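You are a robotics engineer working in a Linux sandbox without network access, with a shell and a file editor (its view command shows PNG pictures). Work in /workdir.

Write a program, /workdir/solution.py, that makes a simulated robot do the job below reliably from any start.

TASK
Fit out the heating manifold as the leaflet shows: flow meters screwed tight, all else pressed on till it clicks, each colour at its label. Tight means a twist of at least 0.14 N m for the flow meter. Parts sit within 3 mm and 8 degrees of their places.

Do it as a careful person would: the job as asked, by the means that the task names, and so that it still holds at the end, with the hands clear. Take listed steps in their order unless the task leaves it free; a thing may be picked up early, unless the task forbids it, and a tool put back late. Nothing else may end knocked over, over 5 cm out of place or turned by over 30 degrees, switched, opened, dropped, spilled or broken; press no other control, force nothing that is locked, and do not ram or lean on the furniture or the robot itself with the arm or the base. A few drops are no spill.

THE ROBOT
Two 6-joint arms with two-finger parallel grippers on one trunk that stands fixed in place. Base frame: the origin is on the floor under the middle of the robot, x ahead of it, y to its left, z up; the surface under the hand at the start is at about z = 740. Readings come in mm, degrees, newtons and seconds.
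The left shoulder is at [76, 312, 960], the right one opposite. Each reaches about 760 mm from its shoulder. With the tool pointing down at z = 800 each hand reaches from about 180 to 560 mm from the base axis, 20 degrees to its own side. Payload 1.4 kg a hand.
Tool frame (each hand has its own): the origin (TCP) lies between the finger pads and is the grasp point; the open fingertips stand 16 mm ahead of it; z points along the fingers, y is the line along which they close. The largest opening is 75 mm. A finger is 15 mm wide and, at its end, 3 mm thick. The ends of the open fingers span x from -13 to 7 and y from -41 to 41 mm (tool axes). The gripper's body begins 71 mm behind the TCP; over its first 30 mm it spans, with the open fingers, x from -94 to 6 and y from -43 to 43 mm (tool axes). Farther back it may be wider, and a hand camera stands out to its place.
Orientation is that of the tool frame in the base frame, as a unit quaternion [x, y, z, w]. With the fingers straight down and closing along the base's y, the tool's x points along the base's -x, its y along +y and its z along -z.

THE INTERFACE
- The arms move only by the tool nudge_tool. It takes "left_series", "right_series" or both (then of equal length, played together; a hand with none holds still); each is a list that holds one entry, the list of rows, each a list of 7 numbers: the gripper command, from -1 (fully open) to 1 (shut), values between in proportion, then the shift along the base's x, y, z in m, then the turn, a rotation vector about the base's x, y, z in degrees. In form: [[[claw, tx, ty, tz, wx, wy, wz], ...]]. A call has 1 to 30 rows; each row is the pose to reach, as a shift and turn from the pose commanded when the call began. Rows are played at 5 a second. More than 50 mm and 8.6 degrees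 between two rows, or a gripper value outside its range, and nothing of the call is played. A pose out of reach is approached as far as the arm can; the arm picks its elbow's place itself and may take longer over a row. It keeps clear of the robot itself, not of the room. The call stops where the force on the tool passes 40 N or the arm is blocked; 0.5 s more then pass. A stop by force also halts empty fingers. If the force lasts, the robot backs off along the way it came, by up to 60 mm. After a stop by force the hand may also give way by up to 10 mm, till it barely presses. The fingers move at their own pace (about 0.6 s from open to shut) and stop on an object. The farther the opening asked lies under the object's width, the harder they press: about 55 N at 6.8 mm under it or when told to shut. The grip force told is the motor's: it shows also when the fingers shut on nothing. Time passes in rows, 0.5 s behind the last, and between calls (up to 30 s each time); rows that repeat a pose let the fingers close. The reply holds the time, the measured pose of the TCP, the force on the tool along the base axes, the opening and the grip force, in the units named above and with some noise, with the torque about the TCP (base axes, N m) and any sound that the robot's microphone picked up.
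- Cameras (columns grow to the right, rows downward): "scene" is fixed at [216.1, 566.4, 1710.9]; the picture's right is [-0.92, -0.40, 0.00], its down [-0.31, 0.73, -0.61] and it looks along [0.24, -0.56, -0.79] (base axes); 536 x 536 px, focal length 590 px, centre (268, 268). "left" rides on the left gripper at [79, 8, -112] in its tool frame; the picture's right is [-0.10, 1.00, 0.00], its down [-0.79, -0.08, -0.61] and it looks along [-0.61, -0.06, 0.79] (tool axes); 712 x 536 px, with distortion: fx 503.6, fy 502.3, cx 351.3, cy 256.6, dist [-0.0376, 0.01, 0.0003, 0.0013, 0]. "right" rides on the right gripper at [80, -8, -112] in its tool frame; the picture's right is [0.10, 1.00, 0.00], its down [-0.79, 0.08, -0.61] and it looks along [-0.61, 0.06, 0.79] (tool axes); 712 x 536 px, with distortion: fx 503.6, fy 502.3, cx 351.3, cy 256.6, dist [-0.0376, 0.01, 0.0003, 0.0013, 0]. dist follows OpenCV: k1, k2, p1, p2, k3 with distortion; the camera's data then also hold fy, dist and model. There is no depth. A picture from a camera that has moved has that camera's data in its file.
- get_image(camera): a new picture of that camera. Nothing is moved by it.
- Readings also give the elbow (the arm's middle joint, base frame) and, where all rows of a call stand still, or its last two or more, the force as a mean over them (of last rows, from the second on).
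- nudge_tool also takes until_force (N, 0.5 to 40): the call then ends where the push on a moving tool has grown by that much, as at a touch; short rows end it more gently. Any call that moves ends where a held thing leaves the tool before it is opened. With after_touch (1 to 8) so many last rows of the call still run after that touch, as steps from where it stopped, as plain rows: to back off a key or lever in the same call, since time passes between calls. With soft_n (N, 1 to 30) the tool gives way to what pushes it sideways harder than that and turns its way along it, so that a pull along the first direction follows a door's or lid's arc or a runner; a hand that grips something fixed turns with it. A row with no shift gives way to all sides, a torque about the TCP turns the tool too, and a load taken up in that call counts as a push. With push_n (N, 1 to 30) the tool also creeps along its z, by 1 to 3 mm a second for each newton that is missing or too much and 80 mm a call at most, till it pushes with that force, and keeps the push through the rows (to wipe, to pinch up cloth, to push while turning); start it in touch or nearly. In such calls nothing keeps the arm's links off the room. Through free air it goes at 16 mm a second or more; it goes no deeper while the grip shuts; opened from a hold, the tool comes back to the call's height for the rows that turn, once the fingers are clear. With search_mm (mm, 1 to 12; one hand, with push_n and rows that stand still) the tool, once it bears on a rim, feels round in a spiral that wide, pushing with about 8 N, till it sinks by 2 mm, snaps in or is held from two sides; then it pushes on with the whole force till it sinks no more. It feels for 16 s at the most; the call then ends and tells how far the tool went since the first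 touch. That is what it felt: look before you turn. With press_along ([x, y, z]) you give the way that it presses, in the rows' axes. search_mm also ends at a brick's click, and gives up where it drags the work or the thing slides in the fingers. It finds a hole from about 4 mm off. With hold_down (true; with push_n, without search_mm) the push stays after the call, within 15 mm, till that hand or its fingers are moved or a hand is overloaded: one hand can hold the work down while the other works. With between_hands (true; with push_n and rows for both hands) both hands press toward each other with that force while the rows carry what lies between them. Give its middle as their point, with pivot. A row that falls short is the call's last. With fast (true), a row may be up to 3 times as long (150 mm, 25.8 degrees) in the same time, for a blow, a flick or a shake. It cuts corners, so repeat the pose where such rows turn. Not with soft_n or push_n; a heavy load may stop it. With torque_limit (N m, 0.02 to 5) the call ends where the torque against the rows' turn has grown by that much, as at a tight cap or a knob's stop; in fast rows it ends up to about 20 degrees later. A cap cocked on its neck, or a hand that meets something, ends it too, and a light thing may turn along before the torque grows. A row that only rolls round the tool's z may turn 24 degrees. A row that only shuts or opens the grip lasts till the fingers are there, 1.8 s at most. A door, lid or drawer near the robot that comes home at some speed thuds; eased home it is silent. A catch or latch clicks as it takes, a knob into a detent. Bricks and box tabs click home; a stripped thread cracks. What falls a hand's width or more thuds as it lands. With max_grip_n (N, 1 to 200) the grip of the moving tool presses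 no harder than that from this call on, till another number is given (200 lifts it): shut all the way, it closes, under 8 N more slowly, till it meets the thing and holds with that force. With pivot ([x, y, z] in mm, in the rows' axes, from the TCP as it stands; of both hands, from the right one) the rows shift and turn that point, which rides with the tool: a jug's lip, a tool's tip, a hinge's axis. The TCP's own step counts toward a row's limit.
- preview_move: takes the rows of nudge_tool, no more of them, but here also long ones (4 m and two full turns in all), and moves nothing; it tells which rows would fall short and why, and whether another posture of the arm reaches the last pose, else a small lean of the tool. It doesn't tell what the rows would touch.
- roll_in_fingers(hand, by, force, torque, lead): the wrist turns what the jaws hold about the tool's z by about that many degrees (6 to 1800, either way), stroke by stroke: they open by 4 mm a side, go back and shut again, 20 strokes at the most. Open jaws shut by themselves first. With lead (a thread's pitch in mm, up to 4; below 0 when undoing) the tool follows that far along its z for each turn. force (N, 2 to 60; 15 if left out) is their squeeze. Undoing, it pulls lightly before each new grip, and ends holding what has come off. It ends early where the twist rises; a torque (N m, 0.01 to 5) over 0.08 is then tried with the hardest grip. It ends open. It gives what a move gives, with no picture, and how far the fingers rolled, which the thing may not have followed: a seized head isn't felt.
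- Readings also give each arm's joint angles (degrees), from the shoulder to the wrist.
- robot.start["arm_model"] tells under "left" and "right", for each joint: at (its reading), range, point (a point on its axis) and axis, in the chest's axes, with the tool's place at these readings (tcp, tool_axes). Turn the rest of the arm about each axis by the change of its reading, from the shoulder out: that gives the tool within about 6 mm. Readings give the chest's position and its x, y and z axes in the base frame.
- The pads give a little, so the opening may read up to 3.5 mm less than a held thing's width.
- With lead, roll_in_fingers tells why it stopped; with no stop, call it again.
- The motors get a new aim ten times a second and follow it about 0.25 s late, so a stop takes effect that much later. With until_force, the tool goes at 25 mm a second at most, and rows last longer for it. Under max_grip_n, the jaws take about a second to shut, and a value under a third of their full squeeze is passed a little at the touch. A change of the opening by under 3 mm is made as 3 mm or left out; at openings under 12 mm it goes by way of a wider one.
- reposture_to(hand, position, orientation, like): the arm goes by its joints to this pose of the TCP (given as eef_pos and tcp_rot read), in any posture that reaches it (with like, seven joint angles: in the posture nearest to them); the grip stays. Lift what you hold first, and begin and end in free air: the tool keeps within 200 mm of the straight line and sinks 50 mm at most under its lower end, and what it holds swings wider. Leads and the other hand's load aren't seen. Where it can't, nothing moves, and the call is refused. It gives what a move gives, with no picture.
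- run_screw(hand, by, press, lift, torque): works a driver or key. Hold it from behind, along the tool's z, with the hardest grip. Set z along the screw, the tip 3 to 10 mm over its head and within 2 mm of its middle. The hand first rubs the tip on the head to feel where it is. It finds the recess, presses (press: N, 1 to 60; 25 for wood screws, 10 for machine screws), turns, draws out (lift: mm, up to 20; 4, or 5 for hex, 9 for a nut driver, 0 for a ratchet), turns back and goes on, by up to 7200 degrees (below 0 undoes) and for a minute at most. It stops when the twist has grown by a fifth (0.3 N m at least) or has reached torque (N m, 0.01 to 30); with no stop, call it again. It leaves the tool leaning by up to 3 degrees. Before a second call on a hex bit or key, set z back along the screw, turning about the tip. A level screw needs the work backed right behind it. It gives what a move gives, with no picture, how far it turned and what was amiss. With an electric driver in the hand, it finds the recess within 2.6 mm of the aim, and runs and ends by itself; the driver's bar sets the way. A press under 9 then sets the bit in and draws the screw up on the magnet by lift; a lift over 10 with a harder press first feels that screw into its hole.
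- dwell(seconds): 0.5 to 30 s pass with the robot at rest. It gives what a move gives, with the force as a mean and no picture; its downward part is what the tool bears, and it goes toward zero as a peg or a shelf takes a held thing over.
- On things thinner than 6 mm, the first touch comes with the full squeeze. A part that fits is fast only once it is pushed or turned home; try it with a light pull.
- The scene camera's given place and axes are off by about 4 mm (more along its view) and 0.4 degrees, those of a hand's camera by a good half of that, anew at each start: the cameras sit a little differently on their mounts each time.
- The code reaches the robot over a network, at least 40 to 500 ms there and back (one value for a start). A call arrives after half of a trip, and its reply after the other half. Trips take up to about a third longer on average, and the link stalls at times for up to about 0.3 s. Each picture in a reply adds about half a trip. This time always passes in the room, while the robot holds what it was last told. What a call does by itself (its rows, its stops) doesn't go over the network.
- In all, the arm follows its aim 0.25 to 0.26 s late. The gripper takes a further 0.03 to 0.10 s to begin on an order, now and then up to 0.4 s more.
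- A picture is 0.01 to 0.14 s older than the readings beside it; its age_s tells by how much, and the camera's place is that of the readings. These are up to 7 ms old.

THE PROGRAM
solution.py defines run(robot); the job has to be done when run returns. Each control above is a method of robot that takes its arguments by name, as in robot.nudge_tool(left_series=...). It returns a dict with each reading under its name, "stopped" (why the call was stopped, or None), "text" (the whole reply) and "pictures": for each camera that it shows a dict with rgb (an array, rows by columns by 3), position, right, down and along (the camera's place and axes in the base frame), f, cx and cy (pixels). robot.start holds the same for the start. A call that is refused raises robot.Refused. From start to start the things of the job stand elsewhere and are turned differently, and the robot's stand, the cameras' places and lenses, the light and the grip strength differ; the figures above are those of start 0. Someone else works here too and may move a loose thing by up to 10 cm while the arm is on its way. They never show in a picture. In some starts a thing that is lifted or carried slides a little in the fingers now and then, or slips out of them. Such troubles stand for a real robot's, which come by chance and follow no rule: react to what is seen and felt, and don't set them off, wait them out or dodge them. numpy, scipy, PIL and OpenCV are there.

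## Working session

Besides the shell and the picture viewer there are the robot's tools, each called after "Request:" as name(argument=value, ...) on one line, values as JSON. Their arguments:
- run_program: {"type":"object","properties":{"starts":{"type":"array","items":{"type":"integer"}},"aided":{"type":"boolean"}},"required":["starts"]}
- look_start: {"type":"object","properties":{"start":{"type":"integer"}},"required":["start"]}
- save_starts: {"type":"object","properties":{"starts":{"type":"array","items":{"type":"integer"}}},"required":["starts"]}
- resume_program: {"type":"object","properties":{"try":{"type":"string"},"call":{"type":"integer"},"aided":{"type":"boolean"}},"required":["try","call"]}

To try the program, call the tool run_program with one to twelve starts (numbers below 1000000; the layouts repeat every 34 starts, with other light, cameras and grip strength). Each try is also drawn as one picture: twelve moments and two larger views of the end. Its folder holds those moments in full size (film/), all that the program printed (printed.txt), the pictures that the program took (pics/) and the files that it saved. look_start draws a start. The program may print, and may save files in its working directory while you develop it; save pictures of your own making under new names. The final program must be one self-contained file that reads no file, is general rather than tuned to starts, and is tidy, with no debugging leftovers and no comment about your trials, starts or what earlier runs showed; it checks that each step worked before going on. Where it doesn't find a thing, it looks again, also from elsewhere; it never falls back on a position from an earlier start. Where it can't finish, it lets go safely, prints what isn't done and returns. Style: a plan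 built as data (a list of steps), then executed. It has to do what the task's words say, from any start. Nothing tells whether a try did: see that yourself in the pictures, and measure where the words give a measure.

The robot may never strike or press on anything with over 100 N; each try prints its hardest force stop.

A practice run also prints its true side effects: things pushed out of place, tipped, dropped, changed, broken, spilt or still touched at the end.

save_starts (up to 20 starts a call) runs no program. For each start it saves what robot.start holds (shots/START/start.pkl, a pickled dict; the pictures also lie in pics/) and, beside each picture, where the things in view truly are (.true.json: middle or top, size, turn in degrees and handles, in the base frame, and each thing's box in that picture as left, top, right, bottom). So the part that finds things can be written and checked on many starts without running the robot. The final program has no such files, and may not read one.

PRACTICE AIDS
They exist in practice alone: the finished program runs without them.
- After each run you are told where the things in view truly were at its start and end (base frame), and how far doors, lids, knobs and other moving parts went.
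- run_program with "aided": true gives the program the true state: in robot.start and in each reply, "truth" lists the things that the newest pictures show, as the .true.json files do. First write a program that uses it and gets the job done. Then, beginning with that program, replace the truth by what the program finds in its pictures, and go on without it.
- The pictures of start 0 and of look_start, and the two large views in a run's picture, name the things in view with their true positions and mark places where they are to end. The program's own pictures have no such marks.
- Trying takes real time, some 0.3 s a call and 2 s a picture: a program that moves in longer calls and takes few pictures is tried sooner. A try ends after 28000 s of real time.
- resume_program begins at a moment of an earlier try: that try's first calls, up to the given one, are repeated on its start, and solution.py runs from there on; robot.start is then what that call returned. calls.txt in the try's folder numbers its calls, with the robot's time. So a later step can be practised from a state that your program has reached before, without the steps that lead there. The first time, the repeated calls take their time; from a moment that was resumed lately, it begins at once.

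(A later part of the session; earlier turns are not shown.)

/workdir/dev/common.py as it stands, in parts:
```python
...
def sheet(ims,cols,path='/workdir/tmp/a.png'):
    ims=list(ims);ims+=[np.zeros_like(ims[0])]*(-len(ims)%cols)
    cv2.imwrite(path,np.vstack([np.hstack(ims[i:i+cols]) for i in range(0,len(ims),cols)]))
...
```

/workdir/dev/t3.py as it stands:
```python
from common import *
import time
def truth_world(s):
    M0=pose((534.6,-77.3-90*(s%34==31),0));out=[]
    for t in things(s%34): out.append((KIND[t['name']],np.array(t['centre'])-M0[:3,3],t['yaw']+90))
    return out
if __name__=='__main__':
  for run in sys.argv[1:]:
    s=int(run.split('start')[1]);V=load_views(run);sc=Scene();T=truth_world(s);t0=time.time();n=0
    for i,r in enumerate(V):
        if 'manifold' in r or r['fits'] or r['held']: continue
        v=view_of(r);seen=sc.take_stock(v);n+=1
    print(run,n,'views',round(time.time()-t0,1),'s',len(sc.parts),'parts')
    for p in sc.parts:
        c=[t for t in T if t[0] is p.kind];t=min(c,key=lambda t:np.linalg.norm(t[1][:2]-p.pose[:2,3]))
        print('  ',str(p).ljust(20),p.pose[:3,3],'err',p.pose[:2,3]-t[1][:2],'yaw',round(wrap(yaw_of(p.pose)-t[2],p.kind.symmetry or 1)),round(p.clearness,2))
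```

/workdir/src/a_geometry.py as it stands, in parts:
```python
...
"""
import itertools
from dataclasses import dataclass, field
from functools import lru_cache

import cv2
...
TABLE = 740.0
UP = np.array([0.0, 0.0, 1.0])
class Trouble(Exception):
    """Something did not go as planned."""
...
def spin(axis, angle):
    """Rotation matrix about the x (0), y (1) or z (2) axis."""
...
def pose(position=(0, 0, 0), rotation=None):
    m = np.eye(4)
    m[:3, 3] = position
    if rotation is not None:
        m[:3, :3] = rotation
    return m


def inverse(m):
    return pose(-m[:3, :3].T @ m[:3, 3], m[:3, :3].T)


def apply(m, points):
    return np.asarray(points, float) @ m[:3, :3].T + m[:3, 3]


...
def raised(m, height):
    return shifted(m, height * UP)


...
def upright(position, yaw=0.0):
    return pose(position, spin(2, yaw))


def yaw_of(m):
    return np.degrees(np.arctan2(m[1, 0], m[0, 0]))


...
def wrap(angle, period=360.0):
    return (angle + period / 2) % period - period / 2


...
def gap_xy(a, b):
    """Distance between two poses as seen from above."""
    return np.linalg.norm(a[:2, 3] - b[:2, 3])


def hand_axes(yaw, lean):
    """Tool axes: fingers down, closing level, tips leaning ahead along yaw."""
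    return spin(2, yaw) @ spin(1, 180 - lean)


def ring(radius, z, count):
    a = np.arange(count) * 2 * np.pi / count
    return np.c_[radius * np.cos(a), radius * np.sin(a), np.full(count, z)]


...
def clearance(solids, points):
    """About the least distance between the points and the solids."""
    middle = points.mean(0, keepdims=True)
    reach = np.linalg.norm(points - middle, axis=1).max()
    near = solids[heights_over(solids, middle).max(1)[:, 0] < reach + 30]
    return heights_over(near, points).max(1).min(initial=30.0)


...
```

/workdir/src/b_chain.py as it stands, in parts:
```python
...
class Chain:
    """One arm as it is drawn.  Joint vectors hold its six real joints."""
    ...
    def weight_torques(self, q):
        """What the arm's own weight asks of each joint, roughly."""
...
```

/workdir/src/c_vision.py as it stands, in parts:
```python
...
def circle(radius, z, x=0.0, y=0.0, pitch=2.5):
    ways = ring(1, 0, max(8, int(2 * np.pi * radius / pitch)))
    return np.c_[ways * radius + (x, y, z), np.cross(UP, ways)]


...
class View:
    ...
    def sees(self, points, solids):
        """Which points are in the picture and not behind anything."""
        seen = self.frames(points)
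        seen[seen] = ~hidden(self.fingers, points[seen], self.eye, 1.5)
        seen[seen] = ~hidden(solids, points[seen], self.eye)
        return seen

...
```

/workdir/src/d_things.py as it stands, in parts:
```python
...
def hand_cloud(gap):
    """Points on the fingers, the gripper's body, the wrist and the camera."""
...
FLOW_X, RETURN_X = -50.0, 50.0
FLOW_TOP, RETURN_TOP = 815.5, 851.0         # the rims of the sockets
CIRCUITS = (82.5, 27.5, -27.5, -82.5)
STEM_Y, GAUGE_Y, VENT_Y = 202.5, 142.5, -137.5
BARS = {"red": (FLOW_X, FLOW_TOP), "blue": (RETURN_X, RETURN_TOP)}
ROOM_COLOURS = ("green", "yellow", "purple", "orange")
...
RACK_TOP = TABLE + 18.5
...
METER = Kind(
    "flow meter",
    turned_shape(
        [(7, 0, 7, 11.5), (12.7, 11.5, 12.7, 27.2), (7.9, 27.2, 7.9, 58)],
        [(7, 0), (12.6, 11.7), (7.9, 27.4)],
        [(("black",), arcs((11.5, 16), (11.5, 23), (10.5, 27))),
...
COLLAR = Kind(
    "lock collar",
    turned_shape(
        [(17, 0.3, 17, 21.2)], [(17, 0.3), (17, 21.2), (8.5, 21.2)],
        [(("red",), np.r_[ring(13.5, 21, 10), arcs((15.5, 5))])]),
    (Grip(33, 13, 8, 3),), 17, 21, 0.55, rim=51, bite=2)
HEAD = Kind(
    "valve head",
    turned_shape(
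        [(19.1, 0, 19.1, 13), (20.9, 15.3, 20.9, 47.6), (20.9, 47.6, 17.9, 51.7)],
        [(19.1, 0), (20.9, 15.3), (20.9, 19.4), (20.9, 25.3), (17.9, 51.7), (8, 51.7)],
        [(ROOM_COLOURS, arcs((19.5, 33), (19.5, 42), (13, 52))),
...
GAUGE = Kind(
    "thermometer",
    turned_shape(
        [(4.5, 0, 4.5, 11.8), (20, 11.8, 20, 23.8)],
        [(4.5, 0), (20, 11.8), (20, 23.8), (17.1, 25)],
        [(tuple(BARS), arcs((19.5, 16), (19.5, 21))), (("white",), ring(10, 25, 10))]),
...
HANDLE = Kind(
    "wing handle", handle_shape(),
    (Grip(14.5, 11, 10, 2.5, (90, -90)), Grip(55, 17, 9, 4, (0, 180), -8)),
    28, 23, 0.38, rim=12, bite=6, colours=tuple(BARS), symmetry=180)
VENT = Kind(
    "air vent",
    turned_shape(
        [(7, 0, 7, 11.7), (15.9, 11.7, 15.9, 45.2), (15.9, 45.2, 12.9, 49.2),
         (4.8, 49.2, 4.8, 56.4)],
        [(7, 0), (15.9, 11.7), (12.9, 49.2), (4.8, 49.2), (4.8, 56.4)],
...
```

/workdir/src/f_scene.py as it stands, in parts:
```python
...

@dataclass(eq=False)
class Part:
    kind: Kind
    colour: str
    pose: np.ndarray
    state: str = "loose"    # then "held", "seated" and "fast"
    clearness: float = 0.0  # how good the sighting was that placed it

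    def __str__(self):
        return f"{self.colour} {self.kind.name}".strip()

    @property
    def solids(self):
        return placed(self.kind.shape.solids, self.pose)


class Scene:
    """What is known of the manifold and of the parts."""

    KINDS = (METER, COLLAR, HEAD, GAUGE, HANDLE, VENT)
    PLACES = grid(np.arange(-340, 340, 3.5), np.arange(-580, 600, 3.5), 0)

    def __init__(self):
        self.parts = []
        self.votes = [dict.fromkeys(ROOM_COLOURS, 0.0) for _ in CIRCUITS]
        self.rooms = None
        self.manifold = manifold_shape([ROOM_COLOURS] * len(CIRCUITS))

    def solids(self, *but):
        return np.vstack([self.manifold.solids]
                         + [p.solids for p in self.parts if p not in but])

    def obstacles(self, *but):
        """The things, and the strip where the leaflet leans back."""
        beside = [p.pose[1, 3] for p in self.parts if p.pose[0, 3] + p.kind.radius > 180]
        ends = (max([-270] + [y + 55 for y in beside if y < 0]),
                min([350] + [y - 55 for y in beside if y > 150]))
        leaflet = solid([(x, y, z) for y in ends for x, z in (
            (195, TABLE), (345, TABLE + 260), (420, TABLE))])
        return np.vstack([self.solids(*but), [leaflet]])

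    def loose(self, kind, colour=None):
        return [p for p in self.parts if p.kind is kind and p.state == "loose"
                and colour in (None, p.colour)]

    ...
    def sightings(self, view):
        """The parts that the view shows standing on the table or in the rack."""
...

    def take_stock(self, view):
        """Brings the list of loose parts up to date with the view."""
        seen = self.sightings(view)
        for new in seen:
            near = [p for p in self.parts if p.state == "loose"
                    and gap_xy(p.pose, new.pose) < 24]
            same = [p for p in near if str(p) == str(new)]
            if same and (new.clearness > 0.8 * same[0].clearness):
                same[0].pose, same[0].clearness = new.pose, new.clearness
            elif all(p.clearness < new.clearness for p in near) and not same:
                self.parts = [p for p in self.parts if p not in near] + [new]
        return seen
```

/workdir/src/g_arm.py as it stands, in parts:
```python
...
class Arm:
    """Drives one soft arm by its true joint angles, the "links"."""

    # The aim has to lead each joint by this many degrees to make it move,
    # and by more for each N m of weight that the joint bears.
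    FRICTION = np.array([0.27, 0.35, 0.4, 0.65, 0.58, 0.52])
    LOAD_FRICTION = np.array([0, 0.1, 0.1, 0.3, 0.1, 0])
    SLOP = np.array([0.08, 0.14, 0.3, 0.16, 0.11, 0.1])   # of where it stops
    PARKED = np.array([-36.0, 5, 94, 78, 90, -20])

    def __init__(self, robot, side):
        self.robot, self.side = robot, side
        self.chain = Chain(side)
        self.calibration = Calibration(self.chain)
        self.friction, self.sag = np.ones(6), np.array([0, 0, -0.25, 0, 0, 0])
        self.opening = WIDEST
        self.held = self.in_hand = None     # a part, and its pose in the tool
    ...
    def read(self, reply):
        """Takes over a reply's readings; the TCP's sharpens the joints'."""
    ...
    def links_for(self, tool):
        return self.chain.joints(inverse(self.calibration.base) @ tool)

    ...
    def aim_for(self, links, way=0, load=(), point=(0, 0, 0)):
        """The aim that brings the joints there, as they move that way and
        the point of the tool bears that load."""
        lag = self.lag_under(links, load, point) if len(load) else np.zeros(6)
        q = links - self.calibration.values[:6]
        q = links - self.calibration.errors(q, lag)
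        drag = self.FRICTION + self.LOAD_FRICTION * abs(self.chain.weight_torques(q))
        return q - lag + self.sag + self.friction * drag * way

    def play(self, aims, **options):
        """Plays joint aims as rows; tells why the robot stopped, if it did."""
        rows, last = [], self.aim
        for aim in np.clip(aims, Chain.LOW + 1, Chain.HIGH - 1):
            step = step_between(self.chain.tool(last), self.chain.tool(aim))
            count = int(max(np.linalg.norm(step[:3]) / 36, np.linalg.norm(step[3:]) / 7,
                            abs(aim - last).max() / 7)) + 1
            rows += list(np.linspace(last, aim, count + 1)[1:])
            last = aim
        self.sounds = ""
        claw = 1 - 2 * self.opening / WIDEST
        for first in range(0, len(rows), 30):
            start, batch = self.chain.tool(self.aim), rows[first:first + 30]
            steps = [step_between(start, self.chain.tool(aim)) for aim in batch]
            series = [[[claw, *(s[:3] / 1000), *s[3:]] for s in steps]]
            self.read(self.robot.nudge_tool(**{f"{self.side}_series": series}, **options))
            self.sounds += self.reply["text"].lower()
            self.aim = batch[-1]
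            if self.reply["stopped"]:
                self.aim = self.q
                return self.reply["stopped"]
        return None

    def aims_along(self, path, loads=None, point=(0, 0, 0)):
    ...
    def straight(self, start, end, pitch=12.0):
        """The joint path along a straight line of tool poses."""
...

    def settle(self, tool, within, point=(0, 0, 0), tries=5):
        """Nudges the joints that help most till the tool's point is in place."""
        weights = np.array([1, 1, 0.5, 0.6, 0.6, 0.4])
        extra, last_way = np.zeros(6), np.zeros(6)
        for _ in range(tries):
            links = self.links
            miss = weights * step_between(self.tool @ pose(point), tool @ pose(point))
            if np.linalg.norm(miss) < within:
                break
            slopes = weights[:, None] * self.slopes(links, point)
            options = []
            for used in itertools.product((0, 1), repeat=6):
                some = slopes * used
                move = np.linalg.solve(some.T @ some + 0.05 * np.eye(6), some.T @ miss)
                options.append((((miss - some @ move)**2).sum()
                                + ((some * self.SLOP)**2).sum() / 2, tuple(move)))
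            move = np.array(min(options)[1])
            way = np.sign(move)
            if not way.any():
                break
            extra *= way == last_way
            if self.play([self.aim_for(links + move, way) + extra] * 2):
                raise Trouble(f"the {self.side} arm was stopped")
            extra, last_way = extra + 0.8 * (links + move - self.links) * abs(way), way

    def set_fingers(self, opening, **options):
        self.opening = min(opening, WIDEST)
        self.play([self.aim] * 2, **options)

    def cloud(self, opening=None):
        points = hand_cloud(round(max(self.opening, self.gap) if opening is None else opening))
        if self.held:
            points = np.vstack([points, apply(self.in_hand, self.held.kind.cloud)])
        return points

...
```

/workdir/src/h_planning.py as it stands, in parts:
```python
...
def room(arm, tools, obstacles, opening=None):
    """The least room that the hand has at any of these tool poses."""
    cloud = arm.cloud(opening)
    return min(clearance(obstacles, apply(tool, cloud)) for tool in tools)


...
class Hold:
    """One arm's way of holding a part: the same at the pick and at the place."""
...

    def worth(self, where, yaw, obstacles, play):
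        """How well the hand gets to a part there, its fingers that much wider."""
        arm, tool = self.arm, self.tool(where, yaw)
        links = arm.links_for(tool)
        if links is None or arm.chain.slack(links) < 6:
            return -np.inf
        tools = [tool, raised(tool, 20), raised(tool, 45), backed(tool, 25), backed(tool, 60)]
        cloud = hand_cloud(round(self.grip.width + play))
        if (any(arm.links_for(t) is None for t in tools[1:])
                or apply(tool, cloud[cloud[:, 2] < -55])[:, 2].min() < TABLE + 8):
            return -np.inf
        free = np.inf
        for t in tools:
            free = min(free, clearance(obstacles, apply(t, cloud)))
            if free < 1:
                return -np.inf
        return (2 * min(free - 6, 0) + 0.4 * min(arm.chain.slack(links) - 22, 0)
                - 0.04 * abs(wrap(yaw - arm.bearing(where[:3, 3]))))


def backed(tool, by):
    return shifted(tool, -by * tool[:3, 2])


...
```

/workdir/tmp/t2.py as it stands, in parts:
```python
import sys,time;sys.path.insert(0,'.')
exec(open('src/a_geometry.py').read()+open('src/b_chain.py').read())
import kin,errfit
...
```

```bash
cd /workdir && python - <<'E'
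p='src/g_arm.py';s=open(p).read()
s=s.replace("""    SLOP = np.array([0.08, 0.14, 0.3, 0.16, 0.11, 0.1])   # of where it stops
""","""    TRIMMERS = [1, 3, 4]    # the shoulder and two of the wrist do the fine work
""")
s=s.replace('''        drag = self.FRICTION + self.LOAD_FRICTION * abs(self.chain.weight_torques(q))
        return q - lag + self.sag + self.friction * drag * way
''','''        return q - lag + self.sag + self.drag(q) * way

    def drag(self, q):
        bearing = self.LOAD_FRICTION * abs(self.chain.weight_torques(q))
        return self.friction * (self.FRICTION + bearing)

    def load(self, way, point):
        """The force and the torque on that point of the tool, when the joints
        have last slid that way."""
        lag = self.q + self.sag + self.drag(self.q) * way - self.aim
        load = np.linalg.solve(self.slopes(self.links, point).T, lag * Chain.STIFFNESS)
        return load / np.repeat([0.18 / np.pi, 1], 3)
''')
s=s.replace('''            self.aim = batch[-1]
            if self.reply["stopped"]:
                self.aim = self.q
                return self.reply["stopped"]
        return None
''','''            self.aim, stopped = batch[-1], self.reply["stopped"]
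            if stopped or "out of reach" in self.sounds:
                self.take_new_aim()
                return stopped or "out of reach"
        return None

    def take_new_aim(self):
        """After a stop, makes the pose that the arm has the commanded one."""
        if "is now the measured one" not in self.sounds:
            with suppress(self.robot.Refused):
                self.read(self.robot.reposture_to(
                    hand=self.side, position=self.reply[f"{self.side}_eef_pos"],
                    orientation=self.reply[f"{self.side}_tcp_rot"]))
        self.aim = self.q
''')
a=s.index('    def settle(');b=s.index('    def set_fingers')
s=s[:a]+'''    def trim(self, point, target):
        """The move of the trimming joints that brings the tool's point to the
        target, and how far each of them carries it."""
        slopes = self.slopes(self.links, point)[:3]
        move = np.zeros(6)
        move[self.TRIMMERS] = np.linalg.solve(slopes[:, self.TRIMMERS],
                                              target - apply(self.tool, point))
        return move, abs(move) * np.linalg.norm(slopes, axis=0)

    def settle(self, point, target, within, height=1.5):
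        """Trims till the point is at the target, or till it would come there
        by a move of the shoulder alone that is shorter than the height."""
        extra, last_way = np.zeros(6), np.zeros(6)
        for _ in range(7):
            move, far = self.trim(point, target)
            way = np.sign(move) * (far > (0, height, 0, within, within, 0))
            if not way.any():
                return
            goal = self.links + move * abs(way)
            extra = np.where(way == last_way, extra, -0.15 * self.drag(self.q) * way)
            if self.play([self.aim_for(goal, way) + extra] * 2):
                raise Trouble(f"the {self.side} arm was stopped")
            extra, last_way = extra + 0.9 * (goal - self.links) * abs(way), way

    def lower(self, point, target, force):
        """Lowers the point towards the target by the shoulder, then bears down."""
        move = self.trim(point, target)[0] * (0, 1, 0, 0, 0, 0)
        path = np.linspace(self.links, self.links + move, 6)[1:]
        way = np.sign(move)
        return self.play([self.aim_for(links, way) for links in path]
                         + [self.aim_for(path[-1], way, share * force * UP, point)
                            for share in (0.3, 0.6, 1, 1)])

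    def push(self, tool, point, force):
        """Presses the point down with that force, and eases off again."""
        links = self.straight(tool, tool)[0]
        shares = (0.25, 0.4, 0.55, 0.7, 0.85, 1, 1, 1, 0.7, 0.4, 0.1, 0)
        return self.play([self.aim_for(links, 0, share * force * UP, point)
                          for share in shares])

    def relax(self):
        self.play([self.aim_for(self.links)] * 2)

'''+s[b:]
s=s.replace('''    def cloud(self, opening=None):''','''    def grips(self, width):
        return -4.5 < self.gap - width < 2.5

    @property
    def part_pose(self):
        return self.tool @ self.in_hand

    def tool_for(self, where, yaw):
        """The tool's pose, at about that yaw, that stands the held part there."""
        level = inverse(self.in_hand)
        turn = yaw - np.degrees(np.arctan2(-level[0, 1], level[1, 1]))
        if self.held.kind.symmetry:
            turn += wrap(yaw_of(where) - turn, self.held.kind.symmetry)
        return upright(where[:3, 3], turn) @ level

    def cloud(self, opening=None):''')
open(p,'w').write(s)

p='src/a_geometry.py';s=open(p).read()
s=s.replace("import itertools\nfrom dataclasses import dataclass, field\n","import itertools\nfrom contextlib import suppress\nfrom dataclasses import dataclass\n")
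open(p,'w').write(s)

p='src/f_scene.py';s=open(p).read()
s=s.replace('''        return np.vstack([self.manifold.solids]
                         + [p.solids for p in self.parts if p not in but])''','''        return np.vstack([self.manifold.solids] + [
            p.solids for p in self.parts if p not in but and p.state != "held"])''')
a=s.index('    def take_stock')
s=s[:a]+'''    def take_stock(self, view):
        """Brings the list of loose parts up to date with the view."""
        unseen = [p for p in self.parts if p.state == "loose"]
        for new in self.sightings(view):
            near = [p for p in self.parts if p.state == "loose"
                    and gap_xy(p.pose, new.pose) < 24]
            same = [p for p in near if str(p) == str(new)]
            if same and (new.clearness > 0.8 * same[0].clearness
                         or gap_xy(same[0].pose, new.pose) > 6):
                same[0].pose, same[0].clearness = new.pose, new.clearness
            elif all(p.clearness < new.clearness for p in near) and not same:
                self.parts = [p for p in self.parts if p not in near] + [new]
            unseen = [p for p in unseen if p not in same]
        gone = [p for p in unseen if self.is_gone(view, p)]
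        self.parts = [p for p in self.parts if p not in gone]

    def is_gone(self, view, part):
        """Whether the part's place is in plain view, and its colour is not."""
        names, (points,) = part.kind.shape.spots(
            part.pose[:3, :3], part.pose[None, :3, 3], view.eye)[0]
        return (view.sees(points, self.solids(part)).all()
                and view.share([part.colour] if part.colour else names, points) < 0.25)
'''
open(p,'w').write(s)

p='src/h_planning.py';s=open(p).read()
a=s.index('@dataclass\nclass Carry')
s=s[:a]+'''@dataclass
class Carry:
    """A part's way from where it stands to another place, in one hand."""
    hold: Hold
    pick_yaw: float
    place_yaw: float
    place: np.ndarray
    worth: float


PICK_PLAY, PLACE_PLAY = 14.0, 7.0
LEANS = range(10, 63, 4)
SWINGS = np.arange(-64, 65, 8)


def best_yaws(hold, kind, start, end, obstacles):
    """The worth and the tool's yaws of the best carry with that hold."""
    arm, turns = hold.arm, hold.grip.turns
    picks, places = ([yaw for yaw in (yaw_of(where) + np.array(turns) if turns
                                      else arm.bearing(where[:3, 3]) + SWINGS)
                      if arm.links_for(hold.tool(where, yaw)) is not None]
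                     for where in (start, end))
    if not picks or not places:
        return -np.inf, 0, 0
    picks = [(hold.worth(start, yaw, obstacles, PICK_PLAY), yaw) for yaw in picks]
    if kind.symmetry and not turns:
        turn = yaw_of(end) - yaw_of(start)
        return max((worth + hold.worth(end, yaw + turn, obstacles, PLACE_PLAY),
                    yaw, yaw + turn) for worth, yaw in picks)
    place = max((hold.worth(end, yaw, obstacles, PLACE_PLAY), yaw) for yaw in places)
    return max(picks)[0] + place[0], max(picks)[1], place[1]


def best_carry(arms, kind, start, end, obstacles, least=-np.inf):
    """The best way for one hand to bring a part from start to end, or None."""
    best = None
    for lean, grip, arm in itertools.product(LEANS, kind.grips, arms):
        cost = 0.25 * lean - grip.worth
        if -cost > least:
            hold = Hold(arm, grip, lean)
            worth, *yaws = best_yaws(hold, kind, start, end, obstacles)
            if worth - cost > least:
                least = worth - cost
                best = Carry(hold, *yaws, end, least)
    return best


def free_spots(obstacles):
    """Places on the table, in front of the manifold, to stand a part."""
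    spots = [(x, y, TABLE) for y in (70, 20, 120, -30, 170, -90, -160, -240)
             for x in (-185, -150, -225)]
    return [spot for spot in spots
            if clearance(obstacles, ring(22, 25, 8) + spot) > 25]


def best_detour(arms, kind, start, end, obstacles):
    """The first leg of the best way by a spot on the table, with the worth of
    the worse leg; or None."""
    best, least = None, -np.inf
    yaws = np.arange(0, kind.symmetry, kind.symmetry / 12) if kind.symmetry else [0]
    for tried, spot in enumerate(free_spots(obstacles)):
        if tried >= 3 and least > -18:
            break
        for yaw in yaws:
            where = upright(spot, yaw)
            first = best_carry(arms, kind, start, where, obstacles, least)
            second = first and best_carry(arms, kind, where, end, obstacles, least)
            if second:
                best, least = first, min(first.worth, second.worth)
                best.worth = least
    return best


def turning_range(hold, where, obstacles, around=None):
    """The longest run of tool yaws, going clockwise, with the hand on a part."""
    around = hold.arm.bearing(where[:3, 3]) if around is None else around
    yaws = around + np.arange(90, -91, -6)
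    runs = itertools.groupby(yaws, lambda yaw: hold.room(where, yaw, obstacles, PICK_PLAY) > 3)
    return max((list(run) for fits, run in runs if fits), key=len, default=[])
'''
s=s.replace('''    def worth(self, where, yaw, obstacles, play):
        """How well the hand gets to a part there, its fingers that much wider."""
        arm, tool = self.arm, self.tool(where, yaw)
        links = arm.links_for(tool)
        if links is None or arm.chain.slack(links) < 6:
            return -np.inf
        tools = [tool, raised(tool, 20), raised(tool, 45), backed(tool, 25), backed(tool, 60)]
        cloud = hand_cloud(round(self.grip.width + play))
        if (any(arm.links_for(t) is None for t in tools[1:])
                or apply(tool, cloud[cloud[:, 2] < -55])[:, 2].min() < TABLE + 8):
            return -np.inf
        free = np.inf
        for t in tools:
            free = min(free, clearance(obstacles, apply(t, cloud)))
            if free < 1:
                return -np.inf
        return (2 * min(free - 6, 0) + 0.4 * min(arm.chain.slack(links) - 22, 0)
                - 0.04 * abs(wrap(yaw - arm.bearing(where[:3, 3]))))
''','''    def room(self, where, yaw, obstacles, play):
        """The room that the hand has at a part there, its fingers that much
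        wider, and on its ways in and out; 0 if the arm can't do it."""
        arm, tool = self.arm, self.tool(where, yaw)
        cloud = hand_cloud(round(self.grip.width + play))
        tools = [tool, raised(tool, 20), raised(tool, 45), backed(tool, 25), backed(tool, 60)]
        links = arm.links_for(tool)
        if (links is None or arm.chain.slack(links) < 6
                or any(arm.links_for(other) is None for other in tools[1:])
                or apply(tool, cloud[cloud[:, 2] < -55])[:, 2].min() < TABLE + 8):
            return 0
        free = np.inf
        for tool in tools:
            free = min(free, clearance(obstacles, apply(tool, cloud)))
            if free < 1:
                break
        return free

    def worth(self, where, yaw, obstacles, play):
        """0 at best; less for little room, a stretched arm or a swung wrist."""
        arm, free = self.arm, self.room(where, yaw, obstacles, play)
        if free < 1:
            return -np.inf
        slack = arm.chain.slack(arm.links_for(self.tool(where, yaw)))
        return (2 * min(free - 6, 0) + 0.4 * min(slack - 22, 0)
                - 0.04 * abs(wrap(yaw - arm.bearing(where[:3, 3]))))
''')
open(p,'w').write(s)
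E
cat > src/k_plan.py <<'E'


# ---------------------------------------------------------------- the plan

@dataclass
class Step:
    """One part to be fitted."""
    kind: Kind
    colour: str
    seat: np.ndarray
    fastening: str
    place: str
    part: Part = None       # once one is in that place

    def __str__(self):
        return f"{self.fastening} the {self.colour} {self.kind.name} at {self.place}".replace("  ", " ")


def make_plan(rooms):
    """The leaflet's steps in its order, for these colours of the room labels."""
    circuits = [(y, f"circuit {n}") for n, y in enumerate(CIRCUITS, 1)]
    bars = [(colour, *BARS[colour], f"the {name} bar")
            for colour, name in (("blue", "return"), ("red", "flow"))]
    return (
        [Step(METER, "", pose((FLOW_X, y, FLOW_TOP - 11.5)), "screw in", place)
         for y, place in circuits]
        + [Step(COLLAR, "", pose((FLOW_X, y, FLOW_TOP - 2.5)), "press on", place)
           for y, place in circuits]
        + [Step(HEAD, colour, pose((RETURN_X, y, RETURN_TOP - 13)), "press on", place)
           for colour, (y, place) in zip(rooms, circuits)]
        + [Step(GAUGE, colour, pose((x, GAUGE_Y, top - 11.5)), "press on", place)
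           for colour, x, top, place in bars]
        + [Step(HANDLE, colour, pose((x, STEM_Y, top - 10.5)), "press on", place)
           for colour, x, top, place in bars]
        + [Step(VENT, "", pose((x, VENT_Y, top - 11.5)), "press on", place)
           for _, x, top, place in bars])
E
cat > dev/testplan.py <<'E'
from common import *
from t3 import truth_world
import time
class Fake:
    def __init__(s,k): s.start=pickle.load(open(f'/workdir/shots/{k}/start.pkl','rb'))
def world(k):
    r=Fake(k);arms=[Arm(r,'left'),Arm(r,'right')]
    for a in arms: a.calibration.root=pose(a.chain.root-(534.6,-77.3-90*(k==31),0))
    sc=Scene();cols={HEAD:list(ROOM_COLOURS),GAUGE:['red','blue'],HANDLE:['red','blue']}
    T=sorted(truth_world(k),key=lambda t:t[1][0]);rng=np.random.default_rng(k);rng.shuffle(cols[HEAD])
    for kind,c,yaw in T: sc.parts.append(Part(kind,cols[kind].pop(0) if kind in cols else '',upright((*c[:2],RACK_TOP-kind.spigot if kind.spigot else TABLE),yaw)))
    return arms,sc
def show(c): return c and f'{c.hold.arm.side[0]} g{c.hold.grip.width:.0f}/{c.hold.grip.height} lean {c.hold.lean} {c.pick_yaw:.0f}>{c.place_yaw:.0f} w {c.worth:.1f}'
if __name__=='__main__':
  for k in map(int,sys.argv[1:]):
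    arms,sc=world(k);print('layout',k)
    for st in make_plan(ROOM_COLOURS):
        t=time.time();P=sc.loose(st.kind,st.colour or None)
        if not P: print('  none',st);continue
        o=[(best_carry(arms,st.kind,p.pose,st.seat,sc.obstacles(p)),p) for p in P]
        c,p=max(o,key=lambda x:x[0].worth if x[0] else -999);txt=show(c)
        if not c or c.worth<-16:
            d=best_detour(arms,st.kind,p.pose,st.seat,sc.obstacles(p));txt=f'{txt} | via {d and d.place[:2,3]} {show(d)} | {d and show(best_carry(arms,st.kind,d.place,st.seat,sc.obstacles(p)))}'
        print('  ',str(st)[9:].ljust(42),txt,f'{time.time()-t:.1f}s')
        p.pose,p.state=st.seat,'fast'
        if st.kind is METER:
            R=[(len(r),a.side[0],l,round(r[0]),round(r[-1])) for a in arms for l in (10,14,18,22,26,30) for r in [turning_range(Hold(a,METER.grips[0],l),st.seat,sc.obstacles(p))] if r];print('        ',sorted(R)[::-1][:4])
E
cd dev && python testplan.py 0 31
```

```text
layout 0
   the flow meter at circuit 1                l g25/21 lean 14 -6>-35 w -7.9 2.5s
         [(27, 'l', 30, 43, -113), (25, 'r', 30, 108, -36), (25, 'r', 26, 108, -36), (25, 'r', 22, 108, -36)]
   the flow meter at circuit 2                l g25/21 lean 22 -4>-39 w -9.9 1.5s
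         [(31, 'r', 18, 121, -59), (23, 'r', 30, 115, -17), (23, 'r', 26, 115, -17), (23, 'r', 22, 115, -17)]
   the flow meter at circuit 3                l g25/21 lean 30 -2>-52 w -12.2 0.8s
         [(31, 'r', 18, 115, -65), (23, 'r', 30, 115, -17), (23, 'r', 26, 115, -17), (23, 'r', 22, 115, -17)]
   the flow meter at circuit 4                l g25/21 lean 42 -1>-23 w -15.9 0.4s
         [(31, 'r', 18, 108, -72), (22, 'r', 30, 108, -18), (22, 'r', 26, 108, -18), (22, 'r', 22, 108, -18)]
   the lock collar at circuit 1               r g33/13 lean 14 -5>36 w -4.7 1.2s
   the lock collar at circuit 2               r g33/13 lean 10 -17>71 w -4.7 1.8s
   the lock collar at circuit 3               r g33/13 lean 18 19>1 w -5.5 0.8s
   the lock collar at circuit 4               None | via None None | None 6.6s
   the green valve head at circuit 1          r g42/38 lean 38 -10>30 w -9.5 0.2s
   the yellow valve head at circuit 2         r g42/42 lean 34 -9>49 w -9.5 0.4s
   the purple valve head at circuit 3         r g42/42 lean 30 -10>44 w -8.6 0.4s
   the orange valve head at circuit 4         r g42/42 lean 54 -4>39 w -15.1 0.4s
   the blue thermometer at the return bar     l g40/20 lean 30 -36>-46 w -10.0 0.3s
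   the red thermometer at the flow bar        l g40/20 lean 10 3>-7 w -3.4 0.1s
   the blue wing handle at the return bar     None | via [-225.00  120.00] r g14/11 lean 10 -79>45 w -20.9 | l g55/17 lean 26 315>0 w -20.9 21.5s
   the red wing handle at the flow bar        r g55/17 lean 42 8>0 w -26.8 | via [-225.00   70.00] r g14/11 lean 10 -82>90 w -6.8 | l g14/11 lean 10 -90>-90 w -6.8 1.5s
   the air vent at the return bar             None | via [-185.00   70.00] l g32/33 lean 10 5>-47 w -6.4 | r g32/39 lean 22 45>9 w -6.4 1.7s
   the air vent at the flow bar               l g32/39 lean 58 5>-18 w -15.8 0.4s
layout 31
   the flow meter at circuit 1                r g25/21 lean 14 56>27 w -7.9 2.5s
         [(31, 'r', 30, 117, -63), (31, 'r', 26, 117, -63), (31, 'r', 22, 117, -63), (31, 'r', 18, 117, -63)]
   the flow meter at circuit 2                r g25/21 lean 22 51>21 w -9.9 2.1s
         [(31, 'r', 18, 111, -69), (23, 'r', 30, 111, -21), (23, 'r', 26, 111, -21), (22, 'r', 22, 111, -15)]
   the flow meter at circuit 3                r g25/21 lean 34 47>14 w -12.9 1.1s
         [(31, 'r', 18, 104, -76), (22, 'r', 30, 104, -22), (21, 'r', 26, 104, -16), (21, 'r', 22, 104, -16)]
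   the flow meter at circuit 4                r g25/21 lean 46 27>7 w -16.5 | via [-185.00   70.00] l g25/21 lean 10 -9>-54 w -6.9 | r g25/21 lean 10 35>7 w -6.9 2.5s
         [(31, 'r', 18, 97, -83), (21, 'r', 30, 97, -23), (21, 'r', 14, 37, -83), (21, 'r', 10, 37, -83)]
   the lock collar at circuit 1               r g33/13 lean 10 2>35 w -2.8 1.0s
   the lock collar at circuit 2               r g33/13 lean 10 -13>5 w -3.7 1.0s
   the lock collar at circuit 3               r g33/13 lean 10 -59>6 w -5.8 0.8s
   the lock collar at circuit 4               r g33/13 lean 46 47>7 w -13.7 0.6s
   the green valve head at circuit 1          r g42/38 lean 30 -23>22 w -7.5 0.2s
   the yellow valve head at circuit 2         r g42/42 lean 26 -28>49 w -8.4 0.3s
   the purple valve head at circuit 3         r g42/42 lean 30 -18>51 w -9.1 0.4s
   the orange valve head at circuit 4         r g42/42 lean 42 -10>45 w -12.8 0.5s
   the blue thermometer at the return bar     l g40/20 lean 38 -24>-29 w -9.9 0.2s
   the red thermometer at the flow bar        l g40/20 lean 18 -20>-25 w -5.0 0.1s
   the blue wing handle at the return bar     r g55/17 lean 46 -27>0 w -26.2 | via [-185.00  -30.00] r g55/17 lean 30 -27>300 w -22.8 | l g55/17 lean 34 300>0 w -22.8 26.2s
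   the red wing handle at the flow bar        r g14/11 lean 26 -86>90 w -10.5 0.0s
   the air vent at the return bar             r g32/39 lean 46 51>7 w -11.8 0.9s
   the air vent at the flow bar               r g32/39 lean 58 47>-1 w -14.5 0.4s
```

```bash
cd /workdir/dev && cat > t5.py <<'E'
from testplan import *
k=int(sys.argv[1]);arms,sc=world(k)
p=max(sc.loose(COLLAR),key=lambda p:p.pose[0,3]);print(p.pose[:3,3],[(q.kind.name[:5],q.pose[:2,3].round()) for q in sc.parts if q.kind is HEAD])
arm=arms[1]
for q in sc.loose(COLLAR):
    if q is not p: sc.parts.remove(q)
ob=sc.obstacles(p)
for lean in range(22,75,4):
    h=Hold(arm,COLLAR.grips[0],lean);row=''
    for sw in range(-64,90,8):
        t=h.tool(p.pose,arm.bearing(p.pose[:3,3])+sw);l=arm.links_for(t);c=apply(t,hand_cloud(47))
        row+='   .' if l is None else '   s' if arm.chain.slack(l)<6 else '   T' if c[:,2][hand_cloud(47)[:,2]<-55].min()<TABLE+8 else '   L' if clearance(ob[-1:],c)<1 else '   M' if clearance(sc.manifold.solids,c)<1 else f'{clearance(ob,c):4.0f}'
    print(lean,row)
E
python t5.py 0; python - <<'E'
import sys;sys.path.insert(0,'/workdir/dev')
from testplan import *
for k in range(34):
    arms,sc=world(k);print(k,[tuple(p.pose[:2,3].round().astype(int).tolist()) for p in sc.loose(COLLAR) if p.pose[0,3]>60],[tuple(p.pose[:2,3].round().astype(int).tolist()) for p in sc.loose(HEAD) if p.pose[0,3]>100],[tuple(p.pose[:2,3].round().astype(int).tolist()) for p in sc.loose(HANDLE) if p.pose[0,3]>60])
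E
```

```text
[ 148.40 -152.70  740.00] [('valve', array([-201.00, -272.00])), ('valve', array([ -20.00, -305.00])), ('valve', array([  48.00, -308.00])), ('valve', array([ 217.00, -271.00]))]
22    .   .   .   .   .   .   .   .   .   .   .   .   .   .   .   .   .   .   .   .
26    .   .   .   .   .   .   .   .   .   .   .   .   .   .   .   .   .   .   .   .
30    .   .   .   .   .   .   .   .   .   .   .   .   .   .   .   .   .   .   .   .
34    .   .   .   .   .   s   M   M   M   M   M   s   .   .   .   .   .   .   .   .
38    .   .   .   .   M   M   M   2   1   2   2   M   M   .   .   .   .   .   .   .
42    .   .   .   M   M   M   M   2   M   M   M   M   M   M   .   .   .   .   .   .
46    .   .   M   M   M   M   M   M   M   M   M   M   M  -4  -4   .   .   .   .   .
50    .   .   T   T   T   T   T   T   T   T   T   T   T   T   T   .   .   .   .   .
54    .   s   T   T   T   T   T   T   T   T   T   T   T   T   T   s   .   .   .   .
58    .   T   T   T   T   T   T   T   T   T   T   T   T   T   T   T   .   .   .   .
62    .   T   T   T   T   T   T   T   T   T   T   T   T   T   T   T   .   .   .   .
66    .   T   T   T   T   T   T   T   T   T   T   T   T   T   T   T   .   .   .   .
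70    .   T   T   T   T   T   T   T   T   T   T   T   T   T   T   T   .   .   .   .
74    s   T   T   T   T   T   T   T   T   T   T   T   T   T   T   T   s   .   .   .
0 [(148, -153)] [(217, -271)] []
1 [(106, -253)] [(153, -323)] []
2 [(123, -272)] [(200, -316)] [(67, -391)]
3 [(180, -187)] [(168, -281)] [(79, -388)]
4 [(144, -194)] [(109, -362)] []
5 [(134, -222)] [(152, -315)] []
6 [(109, -226)] [(125, -328)] []
7 [(192, -208)] [(190, -308)] [(140, -405)]
8 [(153, -163), (169, -222)] [(127, -303)] []
9 [(100, -214)] [] [(119, -406)]
10 [(161, -110)] [(192, -225)] [(65, -431)]
11 [] [(158, -294)] [(104, -357)]
12 [] [] []
13 [(156, -97)] [(175, -196)] []
14 [(149, -102)] [(233, -247)] [(99, -364)]
15 [(69, -255)] [(191, -184)] [(167, -259)]
16 [(109, -263)] [(198, -317)] []
17 [(72, -230)] [(173, -338)] [(91, -409)]
18 [(96, -221)] [(116, -320)] [(68, -415)]
19 [(125, -254)] [(187, -237)] []
20 [(132, -237)] [(132, -338)] [(168, -411)]
21 [] [(172, -244)] [(76, -385)]
22 [(138, -152)] [(194, -298)] [(111, -398)]
23 [(105, -252)] [(111, -361)] []
24 [(168, -205), (170, -130)] [(154, -314)] []
25 [(173, -211)] [(235, -205)] [(122, -345)]
26 [(122, -279)] [(192, -327)] []
27 [] [(201, -184)] [(137, -427)]
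28 [(119, -212)] [(134, -332)] []
29 [(142, -178)] [(165, -320)] []
30 [(77, -261), (137, -163)] [(159, -260)] []
31 [(98, -221)] [(166, -245)] []
32 [(108, -252)] [(186, -306)] []
33 [(164, -224)] [(157, -332)] [(88, -296)]
```

```bash
cd /workdir/dev && cat > t6.py <<'E'
from testplan import *
def tool_of(where,yaw,lean,roll,width=47):
    axes=hand_axes(yaw,lean)@spin(0,roll)
    tips=np.array([(x,s*(width/2+1),9) for x in(-5,6.5) for s in(1,-1)])
    droop=-(tips@axes[2]).min()
    point=where[:3,3]+max(13,3+droop)*UP
    return pose(point-8*axes[:,2],axes)
for k in map(int,sys.argv[1:]):
  arms,sc=world(k);arm=arms[1]
  for p in sc.loose(COLLAR):
    if p.pose[0,3]<130: continue
    ob=sc.obstacles(*sc.loose(COLLAR),*sc.loose(HANDLE));b=arm.bearing(p.pose[:3,3]);res=[];cl=hand_cloud(47)
    for ar in range(0,31,3):
      for roll in {ar,-ar}:
        for lean in range(-50,56,4):
            for sw in range(-140,141,6):
                t=tool_of(p.pose,b+sw,lean,roll);l=arm.links_for(t)
                if l is None or arm.chain.slack(l)<3: continue
                c=apply(t,cl)
                if c[cl[:,2]<-55,2].min()<TABLE+6: continue
                f=clearance(ob,c)
                if f>4: res.append((round(f),roll,lean,sw,round(np.degrees(np.arcsin(t[2,1]))),round(l[5])))
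      if len(res)>3: break
    print(k,p.pose[:2,3].round(),sorted(res)[::-1][:4])
E
python t6.py 0 3 4 7 8 10 13 14 22 24 25 29 30 33
```

```text
0 [ 148.00 -153.00] [(6, -15, 38, 10, 12, -14), (6, -21, 38, 4, 16, -10), (5, -9, -34, -116, 7, 113), (4, -9, 38, 16, 7, -17)]
3 [ 180.00 -187.00] [(12, 0, 46, 10, 0, -8), (10, 0, 42, 16, 0, -14), (10, 0, 42, 10, 0, -9), (9, 0, 46, 16, 0, -13)]
4 [ 144.00 -194.00] [(7, 0, 34, 28, 0, -26), (7, 0, 34, 10, 0, -9), (6, 0, 38, 22, 0, -20), (4, 0, 42, 22, 0, -19)]
7 [ 192.00 -208.00] [(20, 3, 46, 10, -2, -7), (20, 0, 46, 10, 0, -8), (19, -3, 46, 4, 2, -4), (16, 0, 46, 4, 0, -3)]
8 [ 153.00 -163.00] [(6, -3, 38, 22, 2, -21), (5, 3, 46, -2, -2, 2), (5, 0, 42, 10, 0, -9), (5, 0, 38, 22, 0, -20)]
8 [ 169.00 -222.00] [(8, 0, 42, -2, 0, 2), (8, 0, 38, -2, 0, 2), (7, 0, 46, -2, 0, 2), (7, 0, 38, 4, 0, -4)]
10 [ 161.00 -110.00] [(8, -3, 46, 34, 2, -31), (6, 9, 46, 52, -6, -43), (6, 9, 42, 46, -7, -39), (6, 6, 46, 46, -4, -39)]
13 [156.00 -97.00] [(5, 15, 42, 64, -11, -54), (5, 3, 46, 46, -2, -41), (4, 12, 42, 58, -9, -49), (4, 9, 42, 52, -7, -45)]
14 [ 149.00 -102.00] []
22 [ 138.00 -152.00] [(7, -27, -30, -86, 23, 88), (5, -27, 38, 4, 21, -12), (5, -27, 34, -2, 22, -6), (5, -27, -26, -86, 24, 87)]
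24 [ 168.00 -205.00] [(22, 0, 42, 10, 0, -9), (22, 0, 38, 10, 0, -9), (17, 0, 46, 10, 0, -8), (17, 0, 38, 16, 0, -14)]
24 [ 170.00 -130.00] [(15, 3, 46, 40, -2, -34), (15, 0, 46, 34, 0, -30), (13, 3, 46, 34, -2, -28), (13, -3, 46, 28, 2, -25)]
25 [ 173.00 -211.00] [(13, 0, 46, 4, 0, -3), (12, 0, 38, 4, 0, -4), (11, 0, 42, 4, 0, -3), (4, 0, 46, -2, 0, 2)]
29 [ 142.00 -178.00] [(6, -9, -26, -116, 8, 112), (5, -9, 34, 10, 7, -12), (5, -9, 34, 4, 7, -6), (4, -3, 34, 10, 2, -10)]
30 [ 137.00 -163.00] [(7, -21, 34, 4, 17, -10), (6, -18, 34, 4, 15, -9), (5, -21, 38, 10, 16, -16), (4, -12, 34, 10, 10, -13)]
33 [ 164.00 -224.00] [(26, 0, 38, 4, 0, -4), (23, 0, 42, 4, 0, -3), (19, 0, 42, 10, 0, -9), (19, 0, 38, 10, 0, -9)]
```

```bash
cd /workdir && ls runs/013_start0/film | head -20; python - <<'E'
import cv2,glob
f=sorted(glob.glob('/workdir/runs/013_start0/film/*'))
print([cv2.imread(x).shape for x in f][:14])
E
```

```text
00_0s.png
01_30s.png
02_53s.png
03_80s.png
04_104s.png
05_123s.png
06_163s.png
07_195s.png
08_252s.png
09_319s.png
10_373s.png
11_445s.png
[(400, 640, 3), (400, 640, 3), (400, 640, 3), (400, 640, 3), (400, 640, 3), (400, 640, 3), (400, 640, 3), (400, 640, 3), (400, 640, 3), (400, 640, 3), (400, 640, 3), (400, 640, 3)]
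```

```bash
cd /workdir/dev && cat > t7.py <<'E'
from common import *
ims=[]
for k,side in ((0,'right'),(8,'right'),(2,'left'),(23,'left')):
    s=pickle.load(open(f'/workdir/shots/{k}/start.pkl','rb'));p=s['pictures']['scene']
    C=pose(p['position'],np.c_[p['right'],p['down'],p['along']]);T=pose(s[side+'_eef_pos'],Rotation.from_quat(s[side+'_tcp_rot']).as_matrix())
    def pr(P): l=apply(inverse(C),apply(T,P));return l[:,:2]/l[:,2:]*p['f']+(p['cx'],p['cy'])
    u=pr(np.array([[10,0,-90.]]))[0];S=4.2;A=np.array([[S,0,350-S*u[0]],[0,S,350-S*u[1]]])
    im=cv2.warpAffine(p['rgb'][...,::-1].copy(),A,(700,700),flags=cv2.INTER_CUBIC);im=(255*(im/255.)**.6).astype(np.uint8)
    for q in pr(hand_cloud(75)): cv2.circle(im,tuple((A[:,:2]@q+A[:,2]).astype(int)),1,(0,255,0),-1)
    ims.append(im)
sheet(ims,2)
E
python t7.py
```

```text
(no output)
```

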